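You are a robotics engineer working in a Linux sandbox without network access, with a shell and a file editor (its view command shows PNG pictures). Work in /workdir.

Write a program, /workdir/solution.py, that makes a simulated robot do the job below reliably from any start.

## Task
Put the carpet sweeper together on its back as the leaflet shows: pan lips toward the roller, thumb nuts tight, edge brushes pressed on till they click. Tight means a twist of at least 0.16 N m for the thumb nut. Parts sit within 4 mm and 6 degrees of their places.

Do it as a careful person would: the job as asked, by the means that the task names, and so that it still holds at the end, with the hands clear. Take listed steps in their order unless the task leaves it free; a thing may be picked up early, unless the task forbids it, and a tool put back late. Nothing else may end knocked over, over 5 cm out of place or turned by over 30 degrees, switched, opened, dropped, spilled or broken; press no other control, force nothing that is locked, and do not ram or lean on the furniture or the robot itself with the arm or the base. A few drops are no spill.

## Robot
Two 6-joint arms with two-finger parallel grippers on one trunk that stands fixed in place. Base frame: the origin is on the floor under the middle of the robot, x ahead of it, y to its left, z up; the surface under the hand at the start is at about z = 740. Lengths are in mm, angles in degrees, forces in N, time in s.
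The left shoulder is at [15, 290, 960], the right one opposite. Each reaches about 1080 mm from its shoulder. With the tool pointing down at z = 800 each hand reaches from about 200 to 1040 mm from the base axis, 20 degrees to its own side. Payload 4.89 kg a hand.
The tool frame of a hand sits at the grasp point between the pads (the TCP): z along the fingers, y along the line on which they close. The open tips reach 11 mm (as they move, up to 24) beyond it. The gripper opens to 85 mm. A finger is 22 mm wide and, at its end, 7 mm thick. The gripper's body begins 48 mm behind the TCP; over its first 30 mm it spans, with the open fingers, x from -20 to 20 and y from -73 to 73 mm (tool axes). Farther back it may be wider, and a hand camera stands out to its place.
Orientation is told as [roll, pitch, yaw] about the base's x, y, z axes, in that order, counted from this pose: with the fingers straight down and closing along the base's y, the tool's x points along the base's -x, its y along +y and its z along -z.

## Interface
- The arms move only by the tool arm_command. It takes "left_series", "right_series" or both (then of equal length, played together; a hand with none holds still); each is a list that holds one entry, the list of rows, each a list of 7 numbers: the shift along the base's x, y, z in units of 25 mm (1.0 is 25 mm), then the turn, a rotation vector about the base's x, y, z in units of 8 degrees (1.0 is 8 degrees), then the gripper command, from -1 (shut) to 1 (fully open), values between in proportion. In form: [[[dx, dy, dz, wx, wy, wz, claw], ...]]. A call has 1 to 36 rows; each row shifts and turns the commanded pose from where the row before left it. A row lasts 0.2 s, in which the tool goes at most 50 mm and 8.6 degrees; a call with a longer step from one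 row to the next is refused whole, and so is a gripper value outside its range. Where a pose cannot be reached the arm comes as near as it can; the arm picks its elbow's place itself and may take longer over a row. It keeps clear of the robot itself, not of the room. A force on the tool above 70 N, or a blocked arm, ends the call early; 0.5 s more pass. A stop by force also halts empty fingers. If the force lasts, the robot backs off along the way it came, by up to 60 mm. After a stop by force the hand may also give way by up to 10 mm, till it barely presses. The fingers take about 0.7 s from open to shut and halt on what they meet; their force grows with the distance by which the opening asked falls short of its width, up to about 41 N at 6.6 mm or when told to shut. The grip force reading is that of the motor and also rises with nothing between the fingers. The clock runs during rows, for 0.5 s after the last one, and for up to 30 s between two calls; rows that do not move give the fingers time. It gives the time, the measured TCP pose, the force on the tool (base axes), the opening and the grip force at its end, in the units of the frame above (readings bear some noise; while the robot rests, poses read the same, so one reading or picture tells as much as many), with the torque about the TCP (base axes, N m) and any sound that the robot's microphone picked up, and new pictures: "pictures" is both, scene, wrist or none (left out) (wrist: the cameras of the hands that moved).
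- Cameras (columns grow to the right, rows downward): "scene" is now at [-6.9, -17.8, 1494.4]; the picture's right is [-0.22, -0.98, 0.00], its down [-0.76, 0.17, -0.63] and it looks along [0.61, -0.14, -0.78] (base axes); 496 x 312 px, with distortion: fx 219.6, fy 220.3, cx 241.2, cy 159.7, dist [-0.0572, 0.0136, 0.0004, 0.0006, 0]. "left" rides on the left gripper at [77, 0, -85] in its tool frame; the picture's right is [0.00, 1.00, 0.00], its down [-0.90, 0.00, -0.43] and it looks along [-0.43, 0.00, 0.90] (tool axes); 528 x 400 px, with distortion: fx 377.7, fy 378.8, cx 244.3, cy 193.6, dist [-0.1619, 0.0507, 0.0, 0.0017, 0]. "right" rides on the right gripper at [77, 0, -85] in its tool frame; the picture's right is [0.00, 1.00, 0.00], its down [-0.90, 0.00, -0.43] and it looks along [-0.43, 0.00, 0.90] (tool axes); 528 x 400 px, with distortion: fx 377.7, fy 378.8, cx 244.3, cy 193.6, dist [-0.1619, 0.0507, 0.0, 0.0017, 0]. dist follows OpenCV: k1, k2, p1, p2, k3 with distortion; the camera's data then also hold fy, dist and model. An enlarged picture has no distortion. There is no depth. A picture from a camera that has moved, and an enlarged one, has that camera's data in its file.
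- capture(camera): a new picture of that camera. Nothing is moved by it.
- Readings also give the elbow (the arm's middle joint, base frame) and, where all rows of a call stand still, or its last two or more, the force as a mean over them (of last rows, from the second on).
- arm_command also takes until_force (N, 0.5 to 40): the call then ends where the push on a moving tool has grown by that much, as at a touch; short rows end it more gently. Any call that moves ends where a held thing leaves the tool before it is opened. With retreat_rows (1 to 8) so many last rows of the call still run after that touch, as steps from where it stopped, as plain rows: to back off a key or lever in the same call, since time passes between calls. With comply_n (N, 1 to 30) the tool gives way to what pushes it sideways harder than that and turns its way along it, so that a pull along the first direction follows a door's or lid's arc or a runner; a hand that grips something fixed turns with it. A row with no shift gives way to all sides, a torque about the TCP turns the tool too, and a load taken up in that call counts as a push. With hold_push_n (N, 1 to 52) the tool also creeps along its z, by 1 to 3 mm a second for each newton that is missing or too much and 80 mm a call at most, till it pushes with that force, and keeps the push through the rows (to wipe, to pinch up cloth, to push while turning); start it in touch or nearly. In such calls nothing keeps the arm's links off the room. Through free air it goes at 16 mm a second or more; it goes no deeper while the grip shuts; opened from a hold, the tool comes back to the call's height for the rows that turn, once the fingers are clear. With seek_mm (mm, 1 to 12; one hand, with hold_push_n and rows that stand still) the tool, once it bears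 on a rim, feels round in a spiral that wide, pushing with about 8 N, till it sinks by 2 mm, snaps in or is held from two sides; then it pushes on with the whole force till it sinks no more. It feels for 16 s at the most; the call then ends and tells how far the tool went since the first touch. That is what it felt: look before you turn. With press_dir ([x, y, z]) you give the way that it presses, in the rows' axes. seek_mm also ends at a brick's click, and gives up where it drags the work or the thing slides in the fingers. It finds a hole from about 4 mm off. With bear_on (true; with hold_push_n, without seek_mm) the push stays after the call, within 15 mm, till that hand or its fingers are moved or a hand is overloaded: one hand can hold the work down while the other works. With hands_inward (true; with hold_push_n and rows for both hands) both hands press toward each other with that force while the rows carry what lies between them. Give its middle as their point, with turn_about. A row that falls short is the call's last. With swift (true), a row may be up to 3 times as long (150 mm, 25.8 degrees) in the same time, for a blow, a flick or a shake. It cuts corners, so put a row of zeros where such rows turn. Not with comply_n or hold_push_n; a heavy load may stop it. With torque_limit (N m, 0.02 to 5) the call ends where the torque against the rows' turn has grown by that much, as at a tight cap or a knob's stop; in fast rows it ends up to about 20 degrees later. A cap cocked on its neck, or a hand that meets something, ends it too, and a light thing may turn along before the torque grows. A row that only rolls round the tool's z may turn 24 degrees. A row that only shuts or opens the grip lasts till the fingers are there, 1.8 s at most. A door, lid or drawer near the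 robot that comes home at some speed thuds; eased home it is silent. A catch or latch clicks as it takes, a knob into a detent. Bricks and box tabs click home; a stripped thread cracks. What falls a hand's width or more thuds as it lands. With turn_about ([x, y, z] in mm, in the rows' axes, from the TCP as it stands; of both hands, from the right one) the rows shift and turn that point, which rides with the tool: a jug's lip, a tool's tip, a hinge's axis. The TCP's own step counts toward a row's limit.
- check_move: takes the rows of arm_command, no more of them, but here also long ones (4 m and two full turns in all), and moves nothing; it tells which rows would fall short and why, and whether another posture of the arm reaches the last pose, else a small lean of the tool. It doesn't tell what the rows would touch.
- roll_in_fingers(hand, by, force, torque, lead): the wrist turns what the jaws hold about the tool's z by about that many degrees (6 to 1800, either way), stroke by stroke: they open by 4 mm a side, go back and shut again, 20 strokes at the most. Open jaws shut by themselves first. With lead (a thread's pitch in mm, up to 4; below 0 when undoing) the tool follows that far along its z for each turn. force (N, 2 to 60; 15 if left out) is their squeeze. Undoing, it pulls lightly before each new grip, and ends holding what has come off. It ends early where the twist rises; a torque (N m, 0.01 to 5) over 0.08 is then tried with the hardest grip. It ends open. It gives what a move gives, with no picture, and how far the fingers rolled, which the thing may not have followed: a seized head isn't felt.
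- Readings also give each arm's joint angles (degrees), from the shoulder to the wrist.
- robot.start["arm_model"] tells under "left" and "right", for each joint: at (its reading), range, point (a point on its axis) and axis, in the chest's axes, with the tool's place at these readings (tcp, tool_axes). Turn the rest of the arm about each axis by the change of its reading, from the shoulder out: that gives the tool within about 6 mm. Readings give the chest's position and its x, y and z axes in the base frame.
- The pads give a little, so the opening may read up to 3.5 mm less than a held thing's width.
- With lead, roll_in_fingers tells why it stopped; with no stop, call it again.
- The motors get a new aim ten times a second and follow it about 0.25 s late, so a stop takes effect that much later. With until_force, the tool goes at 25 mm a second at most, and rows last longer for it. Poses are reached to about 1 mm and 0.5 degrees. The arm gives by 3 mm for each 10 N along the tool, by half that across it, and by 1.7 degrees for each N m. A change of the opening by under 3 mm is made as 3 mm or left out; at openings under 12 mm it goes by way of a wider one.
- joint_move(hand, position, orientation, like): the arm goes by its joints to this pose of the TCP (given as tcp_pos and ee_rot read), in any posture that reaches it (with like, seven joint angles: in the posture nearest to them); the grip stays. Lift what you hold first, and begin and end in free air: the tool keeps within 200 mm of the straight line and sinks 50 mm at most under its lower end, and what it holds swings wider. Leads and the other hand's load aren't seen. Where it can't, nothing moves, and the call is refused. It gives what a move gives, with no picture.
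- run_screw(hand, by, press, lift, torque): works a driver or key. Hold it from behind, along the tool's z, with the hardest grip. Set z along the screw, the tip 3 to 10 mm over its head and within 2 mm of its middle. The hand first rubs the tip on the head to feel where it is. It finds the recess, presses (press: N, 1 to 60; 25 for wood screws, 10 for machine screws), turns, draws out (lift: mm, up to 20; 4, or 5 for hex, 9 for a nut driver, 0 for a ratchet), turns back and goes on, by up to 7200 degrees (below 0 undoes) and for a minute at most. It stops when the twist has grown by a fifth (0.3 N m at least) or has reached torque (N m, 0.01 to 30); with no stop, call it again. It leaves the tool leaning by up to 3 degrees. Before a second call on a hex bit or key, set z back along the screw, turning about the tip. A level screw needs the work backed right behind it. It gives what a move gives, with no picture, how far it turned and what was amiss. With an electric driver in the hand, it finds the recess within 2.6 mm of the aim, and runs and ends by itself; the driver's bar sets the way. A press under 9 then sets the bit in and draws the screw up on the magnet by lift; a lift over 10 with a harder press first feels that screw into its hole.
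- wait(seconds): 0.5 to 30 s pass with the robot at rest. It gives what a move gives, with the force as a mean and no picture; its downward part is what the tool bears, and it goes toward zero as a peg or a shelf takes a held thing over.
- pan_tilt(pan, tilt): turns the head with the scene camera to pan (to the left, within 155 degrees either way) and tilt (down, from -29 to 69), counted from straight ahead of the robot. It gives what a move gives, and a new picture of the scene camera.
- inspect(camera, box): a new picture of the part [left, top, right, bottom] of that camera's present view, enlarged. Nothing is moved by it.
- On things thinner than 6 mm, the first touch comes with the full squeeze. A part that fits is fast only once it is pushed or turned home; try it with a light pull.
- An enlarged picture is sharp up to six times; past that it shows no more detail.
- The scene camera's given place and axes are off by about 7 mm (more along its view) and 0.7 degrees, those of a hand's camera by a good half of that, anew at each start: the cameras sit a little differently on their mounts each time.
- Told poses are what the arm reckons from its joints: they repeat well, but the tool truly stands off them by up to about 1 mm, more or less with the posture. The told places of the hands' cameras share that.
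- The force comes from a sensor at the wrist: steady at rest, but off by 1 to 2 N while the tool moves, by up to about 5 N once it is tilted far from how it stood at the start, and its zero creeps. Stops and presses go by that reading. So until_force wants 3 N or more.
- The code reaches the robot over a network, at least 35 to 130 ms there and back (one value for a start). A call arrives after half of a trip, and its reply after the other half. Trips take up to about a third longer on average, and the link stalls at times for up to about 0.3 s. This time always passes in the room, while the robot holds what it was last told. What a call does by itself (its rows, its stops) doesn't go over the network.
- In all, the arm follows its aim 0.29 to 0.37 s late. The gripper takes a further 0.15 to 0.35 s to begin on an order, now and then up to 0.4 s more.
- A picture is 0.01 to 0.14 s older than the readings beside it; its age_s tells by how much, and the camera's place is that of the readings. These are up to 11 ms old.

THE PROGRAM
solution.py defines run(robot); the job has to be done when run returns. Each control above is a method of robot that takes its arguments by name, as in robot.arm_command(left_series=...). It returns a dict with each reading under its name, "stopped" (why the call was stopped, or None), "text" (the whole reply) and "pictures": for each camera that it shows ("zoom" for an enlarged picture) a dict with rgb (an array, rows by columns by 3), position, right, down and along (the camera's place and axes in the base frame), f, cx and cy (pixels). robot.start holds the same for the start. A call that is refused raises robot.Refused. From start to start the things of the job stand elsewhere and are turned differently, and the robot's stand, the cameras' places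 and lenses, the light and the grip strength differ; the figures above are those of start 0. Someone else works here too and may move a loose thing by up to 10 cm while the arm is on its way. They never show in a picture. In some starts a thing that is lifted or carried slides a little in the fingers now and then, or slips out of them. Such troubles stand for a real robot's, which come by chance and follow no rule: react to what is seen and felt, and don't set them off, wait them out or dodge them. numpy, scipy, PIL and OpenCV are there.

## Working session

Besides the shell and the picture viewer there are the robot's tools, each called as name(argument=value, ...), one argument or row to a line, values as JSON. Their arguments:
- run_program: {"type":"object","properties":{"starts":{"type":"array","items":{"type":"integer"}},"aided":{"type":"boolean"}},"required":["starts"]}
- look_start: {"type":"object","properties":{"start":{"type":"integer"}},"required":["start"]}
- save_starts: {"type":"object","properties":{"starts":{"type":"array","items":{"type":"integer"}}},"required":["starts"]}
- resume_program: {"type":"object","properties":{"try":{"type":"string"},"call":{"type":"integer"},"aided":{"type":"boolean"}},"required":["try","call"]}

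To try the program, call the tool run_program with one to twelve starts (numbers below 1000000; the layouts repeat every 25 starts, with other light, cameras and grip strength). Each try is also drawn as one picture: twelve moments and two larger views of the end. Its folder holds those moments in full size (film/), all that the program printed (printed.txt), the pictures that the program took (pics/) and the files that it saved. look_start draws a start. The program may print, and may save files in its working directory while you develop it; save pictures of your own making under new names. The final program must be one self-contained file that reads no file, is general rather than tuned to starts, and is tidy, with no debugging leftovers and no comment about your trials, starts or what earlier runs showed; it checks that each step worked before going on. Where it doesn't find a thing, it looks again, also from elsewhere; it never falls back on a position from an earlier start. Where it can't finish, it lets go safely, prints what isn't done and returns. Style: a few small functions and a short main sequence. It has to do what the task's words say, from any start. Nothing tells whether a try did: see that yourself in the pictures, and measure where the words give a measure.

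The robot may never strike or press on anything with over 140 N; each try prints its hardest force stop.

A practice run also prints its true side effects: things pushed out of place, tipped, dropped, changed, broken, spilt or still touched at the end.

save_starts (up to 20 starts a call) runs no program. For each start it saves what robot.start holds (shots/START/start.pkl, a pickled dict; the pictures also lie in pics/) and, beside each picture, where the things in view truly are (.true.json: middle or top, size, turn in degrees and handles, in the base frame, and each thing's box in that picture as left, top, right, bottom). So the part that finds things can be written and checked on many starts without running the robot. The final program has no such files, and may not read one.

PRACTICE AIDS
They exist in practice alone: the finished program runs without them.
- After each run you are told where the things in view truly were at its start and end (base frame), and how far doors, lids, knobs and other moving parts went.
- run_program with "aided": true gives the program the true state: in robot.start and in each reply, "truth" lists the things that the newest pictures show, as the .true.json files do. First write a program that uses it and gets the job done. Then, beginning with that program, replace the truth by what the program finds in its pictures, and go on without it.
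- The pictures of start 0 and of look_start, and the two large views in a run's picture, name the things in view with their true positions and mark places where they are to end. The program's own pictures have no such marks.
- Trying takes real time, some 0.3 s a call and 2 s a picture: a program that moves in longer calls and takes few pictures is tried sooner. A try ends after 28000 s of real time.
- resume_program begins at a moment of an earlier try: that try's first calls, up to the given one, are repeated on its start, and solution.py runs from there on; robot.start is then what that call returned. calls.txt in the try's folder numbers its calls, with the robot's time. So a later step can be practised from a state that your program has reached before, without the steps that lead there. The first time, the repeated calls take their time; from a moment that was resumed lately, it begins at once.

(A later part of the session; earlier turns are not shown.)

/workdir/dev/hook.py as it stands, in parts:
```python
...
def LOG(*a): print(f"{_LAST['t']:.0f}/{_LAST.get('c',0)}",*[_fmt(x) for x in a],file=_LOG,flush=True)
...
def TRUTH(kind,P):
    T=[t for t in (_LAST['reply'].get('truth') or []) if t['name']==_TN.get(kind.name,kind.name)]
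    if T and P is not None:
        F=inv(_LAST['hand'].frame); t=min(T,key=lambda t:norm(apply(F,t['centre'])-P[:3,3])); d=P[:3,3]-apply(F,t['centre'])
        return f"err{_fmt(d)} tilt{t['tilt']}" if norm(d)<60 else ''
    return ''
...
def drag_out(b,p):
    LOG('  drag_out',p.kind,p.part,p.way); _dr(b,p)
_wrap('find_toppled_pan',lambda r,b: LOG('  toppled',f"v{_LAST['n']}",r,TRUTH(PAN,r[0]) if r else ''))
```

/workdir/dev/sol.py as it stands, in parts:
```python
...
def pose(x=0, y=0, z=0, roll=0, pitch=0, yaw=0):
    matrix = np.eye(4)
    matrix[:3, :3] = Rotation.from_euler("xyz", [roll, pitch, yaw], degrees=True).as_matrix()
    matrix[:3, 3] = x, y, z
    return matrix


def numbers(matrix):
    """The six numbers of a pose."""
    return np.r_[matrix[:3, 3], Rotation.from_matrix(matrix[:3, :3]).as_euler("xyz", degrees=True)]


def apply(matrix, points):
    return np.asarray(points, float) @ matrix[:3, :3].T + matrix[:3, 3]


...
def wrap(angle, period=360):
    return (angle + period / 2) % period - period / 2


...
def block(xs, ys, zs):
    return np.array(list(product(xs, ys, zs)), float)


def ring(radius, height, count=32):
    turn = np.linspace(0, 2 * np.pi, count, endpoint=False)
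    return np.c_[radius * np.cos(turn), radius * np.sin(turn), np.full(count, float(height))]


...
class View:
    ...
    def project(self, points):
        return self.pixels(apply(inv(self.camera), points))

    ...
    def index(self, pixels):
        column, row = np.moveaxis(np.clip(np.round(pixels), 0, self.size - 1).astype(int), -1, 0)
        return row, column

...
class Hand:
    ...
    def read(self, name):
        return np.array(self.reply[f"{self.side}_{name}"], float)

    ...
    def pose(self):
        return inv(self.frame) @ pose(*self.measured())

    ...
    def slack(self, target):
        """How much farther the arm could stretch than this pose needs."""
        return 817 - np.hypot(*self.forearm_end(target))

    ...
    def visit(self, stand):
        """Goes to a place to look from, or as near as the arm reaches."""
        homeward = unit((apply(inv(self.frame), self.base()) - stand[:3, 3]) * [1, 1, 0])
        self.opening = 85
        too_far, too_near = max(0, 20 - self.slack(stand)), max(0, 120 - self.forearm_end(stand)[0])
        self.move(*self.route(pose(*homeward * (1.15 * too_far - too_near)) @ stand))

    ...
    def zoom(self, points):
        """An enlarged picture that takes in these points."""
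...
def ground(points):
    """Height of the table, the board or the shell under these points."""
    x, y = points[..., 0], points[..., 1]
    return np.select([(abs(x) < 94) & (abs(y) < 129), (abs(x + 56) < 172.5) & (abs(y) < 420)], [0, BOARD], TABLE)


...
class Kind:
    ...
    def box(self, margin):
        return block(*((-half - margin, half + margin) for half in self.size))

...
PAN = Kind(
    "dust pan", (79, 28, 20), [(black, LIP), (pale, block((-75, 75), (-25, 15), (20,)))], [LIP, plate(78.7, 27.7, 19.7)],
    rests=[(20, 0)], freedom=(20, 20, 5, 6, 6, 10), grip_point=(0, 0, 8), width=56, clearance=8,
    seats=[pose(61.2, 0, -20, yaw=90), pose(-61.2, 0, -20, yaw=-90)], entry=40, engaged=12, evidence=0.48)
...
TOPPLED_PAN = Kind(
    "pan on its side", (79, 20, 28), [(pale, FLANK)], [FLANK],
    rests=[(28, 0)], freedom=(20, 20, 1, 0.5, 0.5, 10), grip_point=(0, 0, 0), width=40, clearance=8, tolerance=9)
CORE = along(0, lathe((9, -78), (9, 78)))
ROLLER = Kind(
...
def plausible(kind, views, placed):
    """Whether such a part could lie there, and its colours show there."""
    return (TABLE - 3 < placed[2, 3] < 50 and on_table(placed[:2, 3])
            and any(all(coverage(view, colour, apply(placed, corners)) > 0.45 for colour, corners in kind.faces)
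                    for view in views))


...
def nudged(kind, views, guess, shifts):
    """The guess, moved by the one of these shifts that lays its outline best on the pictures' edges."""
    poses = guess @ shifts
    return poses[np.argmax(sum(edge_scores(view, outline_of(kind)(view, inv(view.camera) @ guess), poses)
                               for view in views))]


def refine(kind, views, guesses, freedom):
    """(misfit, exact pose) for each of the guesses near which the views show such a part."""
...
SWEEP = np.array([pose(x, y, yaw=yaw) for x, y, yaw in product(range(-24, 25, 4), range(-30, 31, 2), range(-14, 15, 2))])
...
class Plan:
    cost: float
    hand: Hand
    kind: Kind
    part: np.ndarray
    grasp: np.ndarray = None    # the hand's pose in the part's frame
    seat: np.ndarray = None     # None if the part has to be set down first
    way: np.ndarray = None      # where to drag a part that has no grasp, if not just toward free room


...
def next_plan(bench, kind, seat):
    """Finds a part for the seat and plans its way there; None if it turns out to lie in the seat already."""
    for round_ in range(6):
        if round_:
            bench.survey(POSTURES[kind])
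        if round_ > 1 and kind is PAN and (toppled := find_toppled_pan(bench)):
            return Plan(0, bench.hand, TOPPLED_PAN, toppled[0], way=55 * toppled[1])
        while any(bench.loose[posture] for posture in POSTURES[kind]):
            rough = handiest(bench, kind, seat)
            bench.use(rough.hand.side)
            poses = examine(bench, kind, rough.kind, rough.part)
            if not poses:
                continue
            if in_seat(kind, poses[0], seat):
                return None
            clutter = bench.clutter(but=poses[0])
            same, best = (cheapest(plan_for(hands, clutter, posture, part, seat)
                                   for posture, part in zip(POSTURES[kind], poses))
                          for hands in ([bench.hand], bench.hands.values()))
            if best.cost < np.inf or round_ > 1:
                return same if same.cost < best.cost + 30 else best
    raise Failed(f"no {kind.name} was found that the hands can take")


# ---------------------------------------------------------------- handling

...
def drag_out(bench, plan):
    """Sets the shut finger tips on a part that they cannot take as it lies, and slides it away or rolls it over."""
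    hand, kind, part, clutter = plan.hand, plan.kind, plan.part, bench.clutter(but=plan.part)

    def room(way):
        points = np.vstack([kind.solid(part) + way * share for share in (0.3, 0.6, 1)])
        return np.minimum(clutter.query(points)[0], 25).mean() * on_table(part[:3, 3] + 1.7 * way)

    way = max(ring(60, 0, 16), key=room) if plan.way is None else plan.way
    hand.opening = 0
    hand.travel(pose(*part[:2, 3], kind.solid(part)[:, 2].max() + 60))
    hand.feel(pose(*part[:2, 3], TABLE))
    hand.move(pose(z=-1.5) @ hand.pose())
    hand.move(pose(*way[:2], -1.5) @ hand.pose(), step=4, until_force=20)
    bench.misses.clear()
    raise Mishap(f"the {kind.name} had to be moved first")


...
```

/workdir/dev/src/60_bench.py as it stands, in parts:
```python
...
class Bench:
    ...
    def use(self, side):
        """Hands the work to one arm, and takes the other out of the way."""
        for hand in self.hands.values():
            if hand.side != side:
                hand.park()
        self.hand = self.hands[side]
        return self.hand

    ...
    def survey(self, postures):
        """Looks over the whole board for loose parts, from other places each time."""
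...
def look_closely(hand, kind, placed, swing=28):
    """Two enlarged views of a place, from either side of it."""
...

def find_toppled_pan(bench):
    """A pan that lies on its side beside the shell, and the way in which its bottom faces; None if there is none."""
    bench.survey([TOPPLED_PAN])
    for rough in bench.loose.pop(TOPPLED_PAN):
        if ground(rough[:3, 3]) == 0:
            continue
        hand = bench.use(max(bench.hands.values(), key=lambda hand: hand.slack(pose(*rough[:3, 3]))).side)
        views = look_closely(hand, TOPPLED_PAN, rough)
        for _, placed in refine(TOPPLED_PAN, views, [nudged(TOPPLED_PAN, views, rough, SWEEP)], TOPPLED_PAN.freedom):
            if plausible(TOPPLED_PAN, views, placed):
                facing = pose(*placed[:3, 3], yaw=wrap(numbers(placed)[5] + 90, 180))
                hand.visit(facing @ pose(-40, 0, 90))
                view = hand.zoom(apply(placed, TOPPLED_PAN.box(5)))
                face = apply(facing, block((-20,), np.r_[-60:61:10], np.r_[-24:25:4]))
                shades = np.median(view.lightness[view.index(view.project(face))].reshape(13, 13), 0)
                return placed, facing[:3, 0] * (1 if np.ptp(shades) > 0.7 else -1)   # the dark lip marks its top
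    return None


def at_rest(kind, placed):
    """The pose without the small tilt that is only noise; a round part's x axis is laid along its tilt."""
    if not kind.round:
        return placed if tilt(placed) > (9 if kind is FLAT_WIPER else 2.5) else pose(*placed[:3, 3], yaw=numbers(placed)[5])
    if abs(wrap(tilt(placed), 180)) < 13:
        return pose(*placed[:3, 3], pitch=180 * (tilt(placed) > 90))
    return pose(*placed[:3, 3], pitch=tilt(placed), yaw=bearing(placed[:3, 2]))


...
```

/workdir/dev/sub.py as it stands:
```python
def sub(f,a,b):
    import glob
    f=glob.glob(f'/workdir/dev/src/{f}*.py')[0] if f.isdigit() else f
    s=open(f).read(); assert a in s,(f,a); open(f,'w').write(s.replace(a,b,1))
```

View /workdir/dev/v.png

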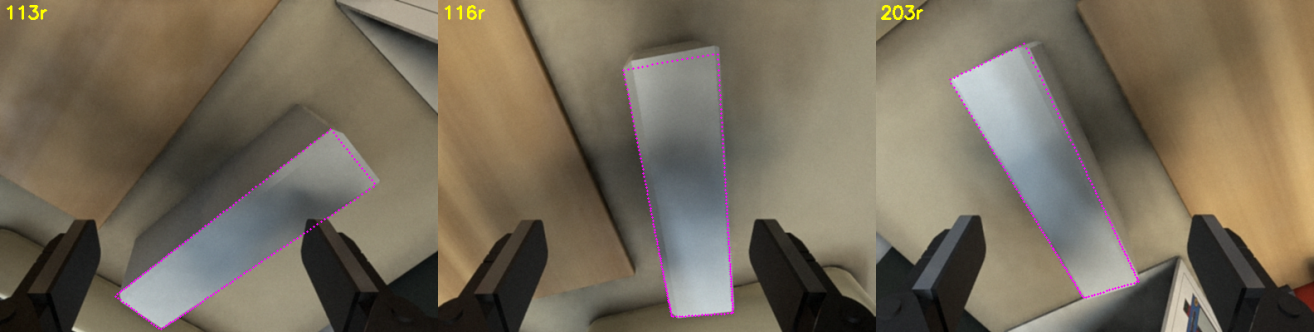

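```bash
cd /workdir/dev && python3 - <<'EOF'
import re
from sub import sub
f='src/60_bench.py'; s=open(f).read()
a=s.index('def find_toppled_pan'); b=s.index('def at_rest(')
s=s[:a]+'''def find_toppled_pan(bench):
    """The pose of a pan that lies on its side beside the shell; None if there is none."""
    bench.survey([TOPPLED_PAN])
    fits = []
    for rough in bench.loose.pop(TOPPLED_PAN):
        if ground(rough[:3, 3]) < 0:
            views = look_closely(bench.use("left" if rough[1, 3] > 0 else "right"), TOPPLED_PAN, rough)
            found = refine(TOPPLED_PAN, views, [nudged(TOPPLED_PAN, views, rough, SWEEP)], TOPPLED_PAN.freedom)
            fits += [fit for fit in found if plausible(TOPPLED_PAN, views, fit[1])]
    return min(fits, key=first, default=(None, None))[1]


def underside(hand, toppled):
    """The way in which a toppled pan's bottom faces: the dark lip marks the other long face."""
    facing = pose(*toppled[:3, 3], yaw=wrap(numbers(toppled)[5] + 90, 180))
    hand.visit(facing @ pose(-40, 0, 90))
    view = hand.zoom(apply(toppled, TOPPLED_PAN.box(5)))
    face = apply(facing, block((-20,), np.r_[-60:61:10], np.r_[-24:25:4]))
    shades = np.median(view.lightness[view.index(view.project(face))].reshape(13, 13), 0)
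    return facing[:3, 0] * (1 if np.ptp(shades) > 0.7 else -1)


'''+s[b:]
open(f,'w').write(s)
sub('70','''        if round_ > 1 and kind is PAN and (toppled := find_toppled_pan(bench)):
            return Plan(0, bench.hand, TOPPLED_PAN, toppled[0], way=55 * toppled[1])
''','')
sub('70','''                return same if same.cost < best.cost + 30 else best
''','''                return same if same.cost < best.cost + 30 else best
        toppled = find_toppled_pan(bench) if round_ and kind is PAN else None
        if toppled is not None:
            return Plan(0, max(bench.hands.values(), key=lambda hand: hand.slack(toppled)), TOPPLED_PAN, toppled)
''')
sub('70','''    way: np.ndarray = None      # where to drag a part that has no grasp, if not just toward free room
''','')
sub('80','max(ring(60, 0, 16), key=room) if plan.way is None else plan.way','55 * underside(hand, part) if kind is TOPPLED_PAN else max(ring(60, 0, 16), key=room)')
sub('50','width=40, clearance=8, tolerance=9)','width=40, clearance=8,\n    evidence=0.47, tolerance=9)')
sub('hook.py','p.part,p.way)','p.part)')
sub('hook.py',"TRUTH(PAN,r[0]) if r else ''))","TRUTH(PAN,r)))\n_wrap('underside',lambda r,h,p: LOG('  underside',f\"v{_LAST['n']}\",r,TRUTH(PAN,p)))")
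EOF
cat > opt.py <<'EOF'
_R=np.random.default_rng(int.from_bytes(_os.urandom(4),'big'))
OPT.update(screw=False,kinds=['pan'],limit=520,drops={'dust pan':[None,(_R.uniform(122,134),_R.uniform(-335,-305),_R.uniform(15,35),0,0,_R.choice([-1,1])*_R.uniform(82,95)) if _R.random()<.7 else (_R.uniform(-108,-100),_R.uniform(-30,30),24,0,0,_R.choice([-1,1])*_R.uniform(85,95))]})
EOF
cd .. && dev/build.sh dev/hook.py dev/opt.py
```

```text
(no output)
```

run_program(
  starts=[9,3,10,14,22,5,6,18],
  aided=true,
)

```text
start 9: the program ran to its end; ended at 213 s after 112 calls; force stops 0; side effects: none; picture: runs/035_start9/film.png
truly, at the start (base frame, mm): dust pan middle [818.0, -301.0, 769.0], turned 82.0 degrees; dust pan middle [681.0, -271.0, 769.0], turned -89.0 degrees; brush roller middle [590.0, -268.0, 780.0], turned -89.0 degrees; sweeper wheel middle [755.0, 391.0, 780.0], turned -89.0 degrees; sweeper wheel middle [758.0, 291.0, 780.0], turned -89.0 degrees; sweeper wheel middle [670.0, 389.0, 780.0], turned -89.0 degrees; sweeper wheel middle [673.0, 289.0, 780.0], turned -89.0 degrees; axle cover middle [581.0, 337.0, 760.0], turned 1.0 degrees; axle cover middle [501.0, 336.0, 760.0], turned 1.0 degrees; wiper strip middle [510.0, -274.0, 767.0], turned -89.0 degrees; thumb nut middle [732.0, 224.0, 755.0], turned -124.0 degrees; thumb nut middle [444.0, 271.0, 746.0], turned 32.0 degrees; thumb nut middle [516.0, 195.0, 755.0], turned -155.0 degrees; thumb nut middle [472.0, 118.0, 755.0], turned -54.0 degrees; edge brush middle [517.0, 16.0, 763.0], turned -106.0 degrees; edge brush middle [449.0, -185.0, 752.0], turned -100.0 degrees
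truly, at the end (base frame, mm): dust pan middle [629.0, 29.0, 773.0], turned 91.0 degrees; dust pan middle [752.0, 30.0, 773.0], turned -89.0 degrees; brush roller middle [590.0, -268.0, 780.0], turned -89.0 degrees; sweeper wheel middle [755.0, 391.0, 780.0], turned -89.0 degrees; sweeper wheel middle [758.0, 291.0, 780.0], turned -89.0 degrees; sweeper wheel middle [670.0, 389.0, 780.0], turned -89.0 degrees; sweeper wheel middle [673.0, 289.0, 780.0], turned -89.0 degrees; axle cover middle [581.0, 337.0, 760.0], turned 1.0 degrees; axle cover middle [501.0, 336.0, 760.0], turned 1.0 degrees; wiper strip middle [510.0, -274.0, 767.0], turned -89.0 degrees; thumb nut middle [732.0, 224.0, 755.0], turned -124.0 degrees; thumb nut middle [444.0, 271.0, 746.0], turned 32.0 degrees; thumb nut middle [516.0, 195.0, 755.0], turned -155.0 degrees; thumb nut middle [472.0, 118.0, 755.0], turned -54.0 degrees; edge brush middle [517.0, 16.0, 763.0], turned -106.0 degrees; edge brush middle [449.0, -185.0, 752.0], turned -100.0 degrees
Trying the dust pan again: test drop
The sweeper is put together.
fitted 2 mishaps 1 real 377

start 3: the program ran to its end; ended at 237 s after 121 calls; force stops 0; side effects: none; picture: runs/035_start3/film.png
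truly, at the start (base frame, mm): dust pan middle [728.0, -113.0, 769.0], turned -78.0 degrees; dust pan middle [638.0, -132.0, 769.0], turned -78.0 degrees; brush roller middle [548.0, -147.0, 780.0], turned -78.0 degrees; sweeper wheel middle [583.0, 531.0, 780.0], turned -78.0 degrees; sweeper wheel middle [604.0, 434.0, 780.0], turned -78.0 degrees; sweeper wheel middle [500.0, 513.0, 780.0], turned -78.0 degrees; sweeper wheel middle [521.0, 415.0, 780.0], turned -78.0 degrees; axle cover middle [422.0, 445.0, 760.0], turned 12.0 degrees; axle cover middle [344.0, 427.0, 760.0], turned 12.0 degrees; wiper strip middle [471.0, -169.0, 767.0], turned -78.0 degrees; thumb nut middle [435.0, 277.0, 755.0], turned -134.0 degrees; thumb nut middle [564.0, 369.0, 755.0], turned -128.0 degrees; thumb nut middle [516.0, 357.0, 755.0], turned 114.0 degrees; thumb nut middle [312.0, 295.0, 751.0], turned -81.0 degrees; edge brush middle [423.0, -48.0, 763.0], turned -16.0 degrees; edge brush middle [453.0, 158.0, 763.0], turned 101.0 degrees
truly, at the end (base frame, mm): dust pan middle [529.0, 150.0, 773.0], turned 102.0 degrees; dust pan middle [649.0, 177.0, 773.0], turned -78.0 degrees; brush roller middle [548.0, -147.0, 780.0], turned -78.0 degrees; sweeper wheel middle [583.0, 531.0, 780.0], turned -78.0 degrees; sweeper wheel middle [604.0, 434.0, 780.0], turned -78.0 degrees; sweeper wheel middle [500.0, 513.0, 780.0], turned -78.0 degrees; sweeper wheel middle [521.0, 415.0, 780.0], turned -78.0 degrees; axle cover middle [422.0, 445.0, 760.0], turned 12.0 degrees; axle cover middle [344.0, 427.0, 760.0], turned 12.0 degrees; wiper strip middle [471.0, -169.0, 767.0], turned -78.0 degrees; thumb nut middle [435.0, 277.0, 755.0], turned -134.0 degrees; thumb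 nut middle [564.0, 369.0, 755.0], turned -128.0 degrees; thumb nut middle [516.0, 357.0, 755.0], turned 114.0 degrees; thumb nut middle [312.0, 295.0, 751.0], turned -81.0 degrees; edge brush middle [423.0, -48.0, 763.0], turned -16.0 degrees; edge brush middle [452.0, 157.0, 763.0], turned 100.0 degrees
Trying the dust pan again: test drop
The sweeper is put together.
fitted 2 mishaps 1 real 416

start 10: the program ran to its end; ended at 213 s after 111 calls; force stops 0; side effects: none; picture: runs/035_start10/film.png
truly, at the start (base frame, mm): dust pan middle [689.0, -436.0, 769.0], turned 74.0 degrees; dust pan middle [572.0, -390.0, 769.0], turned -94.0 degrees; brush roller middle [482.0, -378.0, 780.0], turned -94.0 degrees; sweeper wheel middle [708.0, 262.0, 780.0], turned -94.0 degrees; sweeper wheel middle [701.0, 162.0, 780.0], turned -94.0 degrees; sweeper wheel middle [624.0, 268.0, 780.0], turned -94.0 degrees; sweeper wheel middle [616.0, 168.0, 780.0], turned -94.0 degrees; axle cover middle [530.0, 225.0, 760.0], turned -4.0 degrees; axle cover middle [450.0, 230.0, 760.0], turned -4.0 degrees; wiper strip middle [401.0, -378.0, 767.0], turned -94.0 degrees; thumb nut middle [607.0, 113.0, 755.0], turned 78.0 degrees; thumb nut middle [397.0, 15.0, 755.0], turned 26.0 degrees; thumb nut middle [419.0, 76.0, 755.0], turned 86.0 degrees; thumb nut middle [386.0, 120.0, 746.0], turned -167.0 degrees; edge brush middle [477.0, -98.0, 763.0], turned -32.0 degrees; edge brush middle [336.0, -355.0, 752.0], turned -110.0 degrees
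truly, at the end (base frame, mm): dust pan middle [549.0, -88.0, 773.0], turned 86.0 degrees; dust pan middle [671.0, -97.0, 773.0], turned -94.0 degrees; brush roller middle [482.0, -378.0, 780.0], turned -94.0 degrees; sweeper wheel middle [708.0, 262.0, 780.0], turned -94.0 degrees; sweeper wheel middle [701.0, 162.0, 780.0], turned -94.0 degrees; sweeper wheel middle [624.0, 268.0, 780.0], turned -94.0 degrees; sweeper wheel middle [616.0, 168.0, 780.0], turned -94.0 degrees; axle cover middle [530.0, 225.0, 760.0], turned -4.0 degrees; axle cover middle [450.0, 230.0, 760.0], turned -4.0 degrees; wiper strip middle [401.0, -378.0, 767.0], turned -94.0 degrees; thumb nut middle [607.0, 113.0, 755.0], turned 78.0 degrees; thumb nut middle [397.0, 15.0, 755.0], turned 26.0 degrees; thumb nut middle [419.0, 76.0, 755.0], turned 86.0 degrees; thumb nut middle [386.0, 120.0, 746.0], turned -167.0 degrees; edge brush middle [477.0, -98.0, 763.0], turned -32.0 degrees; edge brush middle [336.0, -355.0, 752.0], turned -110.0 degrees
Trying the dust pan again: test drop
The sweeper is put together.
fitted 2 mishaps 1 real 390

start 14: the program ran to its end; ended at 523 s after 300 calls; force stops 0; side effects: none; picture: runs/035_start14/film.png
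truly, at the start (base frame, mm): dust pan middle [748.0, -363.0, 768.0], turned 55.0 degrees; dust pan middle [599.0, -343.0, 769.0], turned -90.0 degrees; brush roller middle [509.0, -339.0, 780.0], turned -90.0 degrees; sweeper wheel middle [685.0, 317.0, 780.0], turned -90.0 degrees; sweeper wheel middle [685.0, 217.0, 780.0], turned -90.0 degrees; sweeper wheel middle [600.0, 317.0, 780.0], turned -90.0 degrees; sweeper wheel middle [600.0, 217.0, 780.0], turned -90.0 degrees; axle cover middle [510.0, 266.0, 760.0], turned 0.0 degrees; axle cover middle [430.0, 265.0, 760.0], turned 0.0 degrees; wiper strip middle [429.0, -345.0, 767.0], turned -90.0 degrees; thumb nut middle [475.0, 126.0, 755.0], turned -90.0 degrees; thumb nut middle [697.0, 146.0, 755.0], turned -106.0 degrees; thumb nut middle [373.0, 116.0, 751.0], turned -94.0 degrees; thumb nut middle [418.0, 43.0, 755.0], turned -123.0 degrees; edge brush middle [412.0, -20.0, 763.0], turned 143.0 degrees; edge brush middle [491.0, -113.0, 763.0], turned 82.0 degrees
truly, at the end (base frame, mm): dust pan middle [421.0, -63.0, 769.0], turned -93.0 degrees; dust pan middle [675.0, -44.0, 773.0], turned -90.0 degrees; brush roller middle [509.0, -339.0, 780.0], turned -90.0 degrees; sweeper wheel middle [685.0, 317.0, 780.0], turned -90.0 degrees; sweeper wheel middle [685.0, 217.0, 780.0], turned -90.0 degrees; sweeper wheel middle [600.0, 317.0, 780.0], turned -90.0 degrees; sweeper wheel middle [600.0, 217.0, 780.0], turned -90.0 degrees; axle cover middle [510.0, 266.0, 760.0], turned 0.0 degrees; axle cover middle [430.0, 265.0, 760.0], turned 0.0 degrees; wiper strip middle [428.0, -345.0, 767.0], turned -90.0 degrees; thumb nut middle [475.0, 126.0, 755.0], turned -90.0 degrees; thumb nut middle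 [697.0, 146.0, 755.0], turned -106.0 degrees; thumb nut middle [373.0, 116.0, 751.0], turned -94.0 degrees; thumb nut middle [418.0, 43.0, 755.0], turned -123.0 degrees; edge brush middle [369.0, -16.0, 754.0], turned 121.0 degrees; edge brush middle [491.0, -113.0, 763.0], turned 81.0 degrees
Trying the dust pan again: test drop
Trying the dust pan again: the pan on its side had to be moved first
TIMEOUT
fitted 1 mishaps 2 real 911

start 22: the program ran to its end; ended at 214 s after 117 calls; force stops 0; side effects: none; picture: runs/035_start22/film.png
truly, at the start (base frame, mm): dust pan middle [722.0, -283.0, 769.0], turned -83.0 degrees; dust pan middle [630.0, -295.0, 769.0], turned -83.0 degrees; brush roller middle [540.0, -301.0, 780.0], turned -83.0 degrees; sweeper wheel middle [637.0, 371.0, 780.0], turned -83.0 degrees; sweeper wheel middle [650.0, 272.0, 780.0], turned -83.0 degrees; sweeper wheel middle [553.0, 361.0, 780.0], turned -83.0 degrees; sweeper wheel middle [565.0, 261.0, 780.0], turned -83.0 degrees; axle cover middle [469.0, 300.0, 760.0], turned 7.0 degrees; axle cover middle [390.0, 290.0, 760.0], turned 7.0 degrees; wiper strip middle [461.0, -316.0, 767.0], turned -83.0 degrees; thumb nut middle [465.0, 121.0, 755.0], turned -103.0 degrees; thumb nut middle [657.0, 207.0, 755.0], turned -171.0 degrees; thumb nut middle [362.0, 156.0, 755.0], turned 44.0 degrees; thumb nut middle [595.0, 207.0, 755.0], turned 33.0 degrees; edge brush middle [395.0, -9.0, 763.0], turned 158.0 degrees; edge brush middle [411.0, -197.0, 763.0], turned 110.0 degrees
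truly, at the end (base frame, mm): dust pan middle [671.0, 11.0, 773.0], turned -83.0 degrees; dust pan middle [550.0, -4.0, 773.0], turned 97.0 degrees; brush roller middle [540.0, -301.0, 780.0], turned -83.0 degrees; sweeper wheel middle [637.0, 371.0, 780.0], turned -83.0 degrees; sweeper wheel middle [650.0, 272.0, 780.0], turned -83.0 degrees; sweeper wheel middle [553.0, 361.0, 780.0], turned -83.0 degrees; sweeper wheel middle [565.0, 261.0, 780.0], turned -83.0 degrees; axle cover middle [469.0, 300.0, 760.0], turned 7.0 degrees; axle cover middle [390.0, 290.0, 760.0], turned 7.0 degrees; wiper strip middle [461.0, -316.0, 767.0], turned -83.0 degrees; thumb nut middle [465.0, 121.0, 755.0], turned -103.0 degrees; thumb nut middle [657.0, 207.0, 755.0], turned -171.0 degrees; thumb nut middle [362.0, 156.0, 755.0], turned 44.0 degrees; thumb nut middle [595.0, 207.0, 755.0], turned 33.0 degrees; edge brush middle [395.0, -9.0, 763.0], turned 158.0 degrees; edge brush middle [411.0, -197.0, 763.0], turned 110.0 degrees
Trying the dust pan again: test drop
The sweeper is put together.
fitted 2 mishaps 1 real 404

start 5: the program ran to its end; ended at 224 s after 112 calls; force stops 0; side effects: none; picture: runs/035_start5/film.png
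truly, at the start (base frame, mm): dust pan middle [764.0, -246.0, 766.0], turned -11.0 degrees; dust pan middle [590.0, -252.0, 769.0], turned -91.0 degrees; brush roller middle [500.0, -245.0, 780.0], turned -91.0 degrees; sweeper wheel middle [695.0, 405.0, 780.0], turned -91.0 degrees; sweeper wheel middle [693.0, 305.0, 780.0], turned -91.0 degrees; sweeper wheel middle [611.0, 407.0, 780.0], turned -91.0 degrees; sweeper wheel middle [608.0, 307.0, 780.0], turned -91.0 degrees; axle cover middle [519.0, 360.0, 760.0], turned -1.0 degrees; axle cover middle [439.0, 362.0, 760.0], turned -1.0 degrees; wiper strip middle [419.0, -248.0, 767.0], turned -91.0 degrees; thumb nut middle [691.0, 231.0, 755.0], turned -85.0 degrees; thumb nut middle [465.0, 225.0, 755.0], turned 87.0 degrees; thumb nut middle [483.0, 143.0, 755.0], turned 103.0 degrees; thumb nut middle [385.0, 287.0, 752.0], turned 167.0 degrees; edge brush middle [389.0, -99.0, 763.0], turned -179.0 degrees; edge brush middle [382.0, -182.0, 763.0], turned -75.0 degrees
truly, at the end (base frame, mm): dust pan middle [552.0, 50.0, 773.0], turned 89.0 degrees; dust pan middle [675.0, 45.0, 773.0], turned -91.0 degrees; brush roller middle [500.0, -245.0, 780.0], turned -91.0 degrees; sweeper wheel middle [695.0, 405.0, 780.0], turned -91.0 degrees; sweeper wheel middle [693.0, 305.0, 780.0], turned -91.0 degrees; sweeper wheel middle [611.0, 407.0, 780.0], turned -91.0 degrees; sweeper wheel middle [608.0, 307.0, 780.0], turned -91.0 degrees; axle cover middle [519.0, 360.0, 760.0], turned -1.0 degrees; axle cover middle [439.0, 362.0, 760.0], turned -1.0 degrees; wiper strip middle [419.0, -248.0, 767.0], turned -91.0 degrees; thumb nut middle [691.0, 231.0, 755.0], turned -85.0 degrees; thumb nut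 middle [465.0, 225.0, 755.0], turned 87.0 degrees; thumb nut middle [483.0, 143.0, 755.0], turned 103.0 degrees; thumb nut middle [385.0, 287.0, 752.0], turned 167.0 degrees; edge brush middle [389.0, -99.0, 763.0], turned -179.0 degrees; edge brush middle [382.0, -182.0, 763.0], turned -75.0 degrees
Trying the dust pan again: test drop
The sweeper is put together.
fitted 2 mishaps 1 real 388

start 6: the program ran to its end; ended at 524 s after 285 calls; force stops 0; side effects: none; picture: runs/035_start6/film.png
truly, at the start (base frame, mm): dust pan middle [789.0, -332.0, 766.0], turned 16.0 degrees; dust pan middle [610.0, -323.0, 769.0], turned -87.0 degrees; brush roller middle [519.0, -323.0, 780.0], turned -87.0 degrees; sweeper wheel middle [663.0, 341.0, 780.0], turned -87.0 degrees; sweeper wheel middle [669.0, 241.0, 780.0], turned -87.0 degrees; sweeper wheel middle [579.0, 336.0, 780.0], turned -87.0 degrees; sweeper wheel middle [584.0, 237.0, 780.0], turned -87.0 degrees; axle cover middle [491.0, 282.0, 760.0], turned 3.0 degrees; axle cover middle [411.0, 277.0, 760.0], turned 3.0 degrees; wiper strip middle [439.0, -332.0, 767.0], turned -87.0 degrees; thumb nut middle [358.0, 143.0, 746.0], turned -60.0 degrees; thumb nut middle [476.0, 116.0, 755.0], turned 16.0 degrees; thumb nut middle [432.0, 99.0, 755.0], turned 1.0 degrees; thumb nut middle [409.0, 55.0, 755.0], turned -91.0 degrees; edge brush middle [394.0, -7.0, 763.0], turned 43.0 degrees; edge brush middle [472.0, -57.0, 763.0], turned 132.0 degrees
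truly, at the end (base frame, mm): dust pan middle [672.0, -20.0, 773.0], turned -87.0 degrees; dust pan middle [825.0, -321.0, 768.0], turned -79.0 degrees; brush roller middle [519.0, -323.0, 780.0], turned -87.0 degrees; sweeper wheel middle [663.0, 341.0, 780.0], turned -87.0 degrees; sweeper wheel middle [669.0, 241.0, 780.0], turned -87.0 degrees; sweeper wheel middle [579.0, 336.0, 780.0], turned -87.0 degrees; sweeper wheel middle [584.0, 237.0, 780.0], turned -87.0 degrees; axle cover middle [491.0, 282.0, 760.0], turned 3.0 degrees; axle cover middle [411.0, 277.0, 760.0], turned 3.0 degrees; wiper strip middle [439.0, -332.0, 767.0], turned -87.0 degrees; thumb nut middle [358.0, 143.0, 746.0], turned -60.0 degrees; thumb nut middle [476.0, 116.0, 755.0], turned 16.0 degrees; thumb nut middle [432.0, 99.0, 755.0], turned 1.0 degrees; thumb nut middle [409.0, 55.0, 755.0], turned -91.0 degrees; edge brush middle [394.0, -7.0, 763.0], turned 43.0 degrees; edge brush middle [472.0, -57.0, 763.0], turned 132.0 degrees
Trying the dust pan again: test drop
Trying the dust pan again: the pan on its side had to be moved first
Trying the dust pan again: the pan on its side had to be moved first
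TIMEOUT
fitted 1 mishaps 3 real 881

start 18: the program ran to its end; ended at 522 s after 292 calls; force stops 1, the hardest at 91 N; side effects: none; picture: runs/035_start18/film.png
truly, at the start (base frame, mm): dust pan middle [646.0, -524.0, 767.0], turned 150.0 degrees; dust pan middle [505.0, -436.0, 769.0], turned -102.0 degrees; brush roller middle [418.0, -412.0, 780.0], turned -102.0 degrees; sweeper wheel middle [734.0, 189.0, 780.0], turned -102.0 degrees; sweeper wheel middle [713.0, 91.0, 780.0], turned -102.0 degrees; sweeper wheel middle [651.0, 207.0, 780.0], turned -102.0 degrees; sweeper wheel middle [630.0, 109.0, 780.0], turned -102.0 degrees; axle cover middle [552.0, 178.0, 760.0], turned -12.0 degrees; axle cover middle [474.0, 195.0, 760.0], turned -12.0 degrees; wiper strip middle [338.0, -400.0, 767.0], turned -102.0 degrees; thumb nut middle [613.0, 51.0, 755.0], turned -56.0 degrees; thumb nut middle [505.0, 64.0, 755.0], turned 106.0 degrees; thumb nut middle [416.0, 178.0, 751.0], turned 173.0 degrees; thumb nut middle [388.0, 80.0, 751.0], turned -110.0 degrees; edge brush middle [451.0, -87.0, 763.0], turned 46.0 degrees; edge brush middle [332.0, -251.0, 763.0], turned 152.0 degrees
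truly, at the end (base frame, mm): dust pan middle [463.0, -155.0, 790.0], turned -98.0 degrees; dust pan middle [645.0, -161.0, 773.0], turned -103.0 degrees; brush roller middle [418.0, -412.0, 780.0], turned -102.0 degrees; sweeper wheel middle [734.0, 189.0, 780.0], turned -102.0 degrees; sweeper wheel middle [713.0, 91.0, 780.0], turned -102.0 degrees; sweeper wheel middle [651.0, 207.0, 780.0], turned -102.0 degrees; sweeper wheel middle [630.0, 109.0, 780.0], turned -102.0 degrees; axle cover middle [552.0, 178.0, 760.0], turned -12.0 degrees; axle cover middle [474.0, 195.0, 760.0], turned -12.0 degrees; wiper strip middle [338.0, -400.0, 767.0], turned -102.0 degrees; thumb nut middle [613.0, 51.0, 755.0], turned -56.0 degrees; thumb nut middle [505.0, 64.0, 755.0], turned 106.0 degrees; thumb nut middle [416.0, 178.0, 751.0], turned 173.0 degrees; thumb nut middle [388.0, 80.0, 751.0], turned -110.0 degrees; edge brush middle [422.0, -81.0, 763.0], turned 37.0 degrees; edge brush middle [332.0, -251.0, 763.0], turned 152.0 degrees
Trying the dust pan again: test drop
Trying the dust pan again: stopped in row 17 (right hand): the force on the tool passed its limit at 91 N (the readings are from after the stop); the commanded pose is now the measured one
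TIMEOUT
fitted 1 mishaps 2 real 885
```

```bash
cd /workdir && cp dev/final_v10.py solution.py; for r in runs/034*; do echo "== $r"; sed -n '/DROPPED/,$p' $r/log.txt | grep "DROPPED\|toppled\|underside\|drag_out\|examine\|FAILED\|DONE\|refine pan on\|MISHAP" | grep -v "test drop" | cut -c1-135 | head -14; done
```

```text
== runs/034*sed: can't read runs/034*/log.txt: No such file or directory
```

```bash
cd /workdir && cmp solution.py dev/final_v10.py && echo same; wc solution.py; ls runs | tail -40; cat dev/ends030.py
```

```text
same
 1414  8403 66453 solution.py
029_start112
029_start114
029_start115
029_start116
029_start118
029_start119
030_start20
030_start200
030_start21
030_start22
030_start23
030_start24
030_start301
030_start402
030_start504
030_start607
030_start711
030_start813
031_start24
032_start24
033_start1003
033_start1020
033_start1105
033_start1121
033_start1209
033_start1222
033_start1312
033_start1323
033_start1415
033_start1424
033_start1518
033_start917
035_start10
035_start14
035_start18
035_start22
035_start3
035_start5
035_start6
035_start9
# end poses as told by run 030: x y z yaw, in the order listed
from sol import *
D={20:"P800 -8 773 -97;P679 9 773 83;R740 0 783 -98;W692 -97 783 -97;W762 -107 783 -97;W718 107 783 -97;W789 98 783 -97;C727 -101 794 82;C753 102 794 83;S835 -12 791 -97;N810 -113 802;N670 113 802;N837 92 802;N644 -91 802;B716 153 795;B677 -141 795",
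21:"P699 -107 773 78;P818 -133 773 -102;R759 -120 783 -102;W703 -213 783 -102;W745 -12 783 -102;W816 -27 783 -102;W772 -229 783 -102;C780 -20 794 78;C738 -221 794 -102;S851 -140 791 -102;N655 -203 802;N862 -37 802;N698 -2 802;B685 -256 795;B832 16 795;B746 34 795",
22:"P671 12 773 -83;P549 -2 773 97;R610 5 783 -83;W587 -102 783 -82;W632 112 783 -83;W658 -93 783 -82;W561 103 783 -83;C597 107 794 97;C623 -97 794 -83;S704 17 791 -83;N513 96 802;N680 118 802;N706 -86 802;N540 -108 802;B635 157 795;B672 -136 795",
23:"P695 172 773 -77;P574 146 773 103;R634 159 783 -77;W576 251 783 -77;W623 50 783 -77;W646 268 783 -77;W693 66 783 -77;C657 58 794 103;C611 259 794 103;S727 180 791 -77;N576 40 802;N740 78 802;N529 240 802;N693 278 802;B711 25 795;B558 293 795",
24:"P636 9 773 -80;P514 -13 773 100;R576 -2 783 -80;W628 -98 783 -80;W557 -110 783 -80;W594 105 783 -80;W523 93 783 -80;C592 -104 794 -80;C559 100 794 99;S669 14 791 -80;N675 -90 802;N641 113 802;N510 -118 802;N475 85 802;B507 136 795;B643 -141 795",
200:"P695 -172 773 -104;P575 -141 773 76;R634 -157 783 -104;W625 -48 783 -104;W694 -66 783 -104;W575 -249 783 -104;W645 -266 783 -103;C660 -57 794 76;C610 -256 794 76;S727 -180 791 -104;N578 -37 802;N528 -237 802;N692 -277 802;B713 -24 795;B557 -290 795;B627 -3 795",
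301:"P560 -169 773 76;P680 -199 773 -104;R620 -183 783 -104;W680 -93 783 -104;W631 -292 783 -104;W610 -75 783 -104;W561 -275 783 -104;C644 -84 794 76;C595 -283 794 76;S713 -206 791 -104;N726 -103 802;N563 -63 802;N677 -303 802;N514 -264 802;B628 -338 795;B542 -317 795",
402:"P555 -140 773 82;P677 -158 773 -98;R616 -148 783 -98;W665 -52 783 -98;W637 -255 783 -98;W594 -42 783 -98;W566 -246 783 -97;C629 -47 794 82;C602 -250 794 -98;S710 -162 791 -98;N519 -240 802;N685 -262 802;N546 -35 802;N713 -58 802;B552 -290 795;B679 -8 795",
504:"P650 -40 773 93;P773 -31 773 -87;R711 -36 783 -87;W669 65 783 -86;W741 69 783 -86;W682 -141 783 -86;W754 -136 783 -86;C718 -139 794 -87;C706 67 794 93;S806 -30 791 -87;N621 63 802;N789 73 802;N634 -143 802;B676 -186 795;B659 110 795;B747 115 795",
607:"P642 -80 773 75;P759 -111 773 -105;R700 -96 783 -105;W639 -186 783 -105;W762 -6 783 -105;W692 13 783 -105;W708 -204 783 -105;C727 4 794 75;C673 -194 794 75;S792 -120 791 -105;N646 26 802;N593 -173 802;N755 -216 802;N808 -17 802;B705 -250 795;B696 59 795",
711:"P640 -35 773 87;P763 -42 773 -93;R702 -38 783 -93;W732 -142 783 -93;W660 -139 783 -93;W671 67 783 -93;W743 64 783 -93;C697 -140 794 87;C707 66 794 87;S797 -43 791 -93;N781 -145 802;N623 69 802;N791 61 802;N613 -136 802;B665 112 795;B650 -183 795",
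813:"P666 -114 773 76;P783 -144 773 -105;R725 -128 783 -104;W715 -20 783 -105;W785 -38 783 -104;W664 -219 783 -104;W733 -237 783 -105;C750 -29 794 76;C699 -227 794 -104;S816 -153 791 -104;N617 -207 802;N832 -50 802;N780 -249 802;N669 -8 802;B730 -283 795;B645 -261 795"}
K=dict(P=PAN,R=ROLLER,W=WHEEL,C=COVER,S=WIPER,N=NUT,B=BRUSH)
def check(D):
  for s,t in D.items():
    it=[(K[p[0]],np.array(p[1:].split(),float)) for p in t.split(';')]
    r=[v for k,v in it if k is ROLLER][0]; F0=pose(r[0],r[1],793,yaw=r[3]+90)
    seats=[min(k.seats,key=lambda q:norm(apply(F0,q[:3,3])-v[:3])) for k,v in it]
    fix=[(q,v) for q,(k,v) in zip(seats,it) if k.round]   # studs and pins give the shell's frame
    x=least_squares(lambda x:np.ravel([(apply(pose(x[0],x[1],793,yaw=x[2]),q[:3,3])-v[:3])[:2] for q,v in fix]),[r[0],r[1],r[3]+90]).x
    F=pose(x[0],x[1],793,yaw=x[2])
    e=[(norm(apply(F,q[:3,3])-v[:3]),k.name) for q,(k,v) in zip(seats,it)]
    a=max(abs(wrap(v[3]-x[2]+90*np.sign(q[0,3]),360)) if k is PAN else abs(wrap(v[3]-x[2]+90,180)) for q,(k,v) in zip(seats,it) if not k.round)
    print(s,'worst %.1f mm (%s)'%max(e),'worst yaw %.1f'%a,'distinct seats',len({id(q) for q in seats}))
if __name__=='__main__': check(D)
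```

```bash
cd /workdir && ls runs/033_start1003; ls runs/033_start1003/film; for d in runs/033_start*; do echo "== $d"; tail -n 4 $d/printed.txt; done
```

```text
calls.txt
film
film.png
pics
printed.txt
solution.py
00_0s.png
01_46s.png
02_97s.png
03_126s.png
04_183s.png
05_258s.png
06_358s.png
07_549s.png
08_947s.png
09_1184s.png
10_1391s.png
11_1604s.png
== runs/033_start1003
The sweeper is put together.
== runs/033_start1020
The sweeper is put together.
== runs/033_start1105
The sweeper is put together.
== runs/033_start1121
Trying the thumb nut again: stopped in row 5 (left hand): the held thing left the tool; the commanded pose is now the measured one
Trying the edge brush again: stopped in row 4 (right hand): the held thing left the tool; the commanded pose is now the measured one
The sweeper is put together.
== runs/033_start1209
Trying the dust pan again: stopped in row 5 (right hand): the held thing left the tool; the commanded pose is now the measured one
Stopped, as no dust pan was found that the hands can take. Not fitted: 1 x dust pan, 1 x brush roller, 1 x wiper strip, 4 x wheel, 2 x axle cover, 4 x thumb nut, 4 x edge brush
== runs/033_start1222
The sweeper is put together.
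== runs/033_start1312
Trying the thumb nut again: stopped in row 4 (left hand): the held thing left the tool; the commanded pose is now the measured one
The sweeper is put together.
== runs/033_start1323
The sweeper is put together.
== runs/033_start1415
Trying the thumb nut again: something is in the fingers' way
Trying the thumb nut again: the thumb nut had to be moved first
Trying the thumb nut again: the thumb nut is not between the fingers
The sweeper is put together.
== runs/033_start1424
Trying the thumb nut again: the thumb nut is not between the fingers
The sweeper is put together.
== runs/033_start1518
Trying the axle cover again: the axle cover is not between the fingers
Trying the axle cover again: the axle cover is not between the fingers
Trying the axle cover again: the axle cover had to be moved first
The sweeper is put together.
== runs/033_start917
Trying the thumb nut again: stopped in row 5 (left hand): the held thing left the tool; the commanded pose is now the measured one
Trying the edge brush again: the edge brush does not go into its seat
The sweeper is put together.
```

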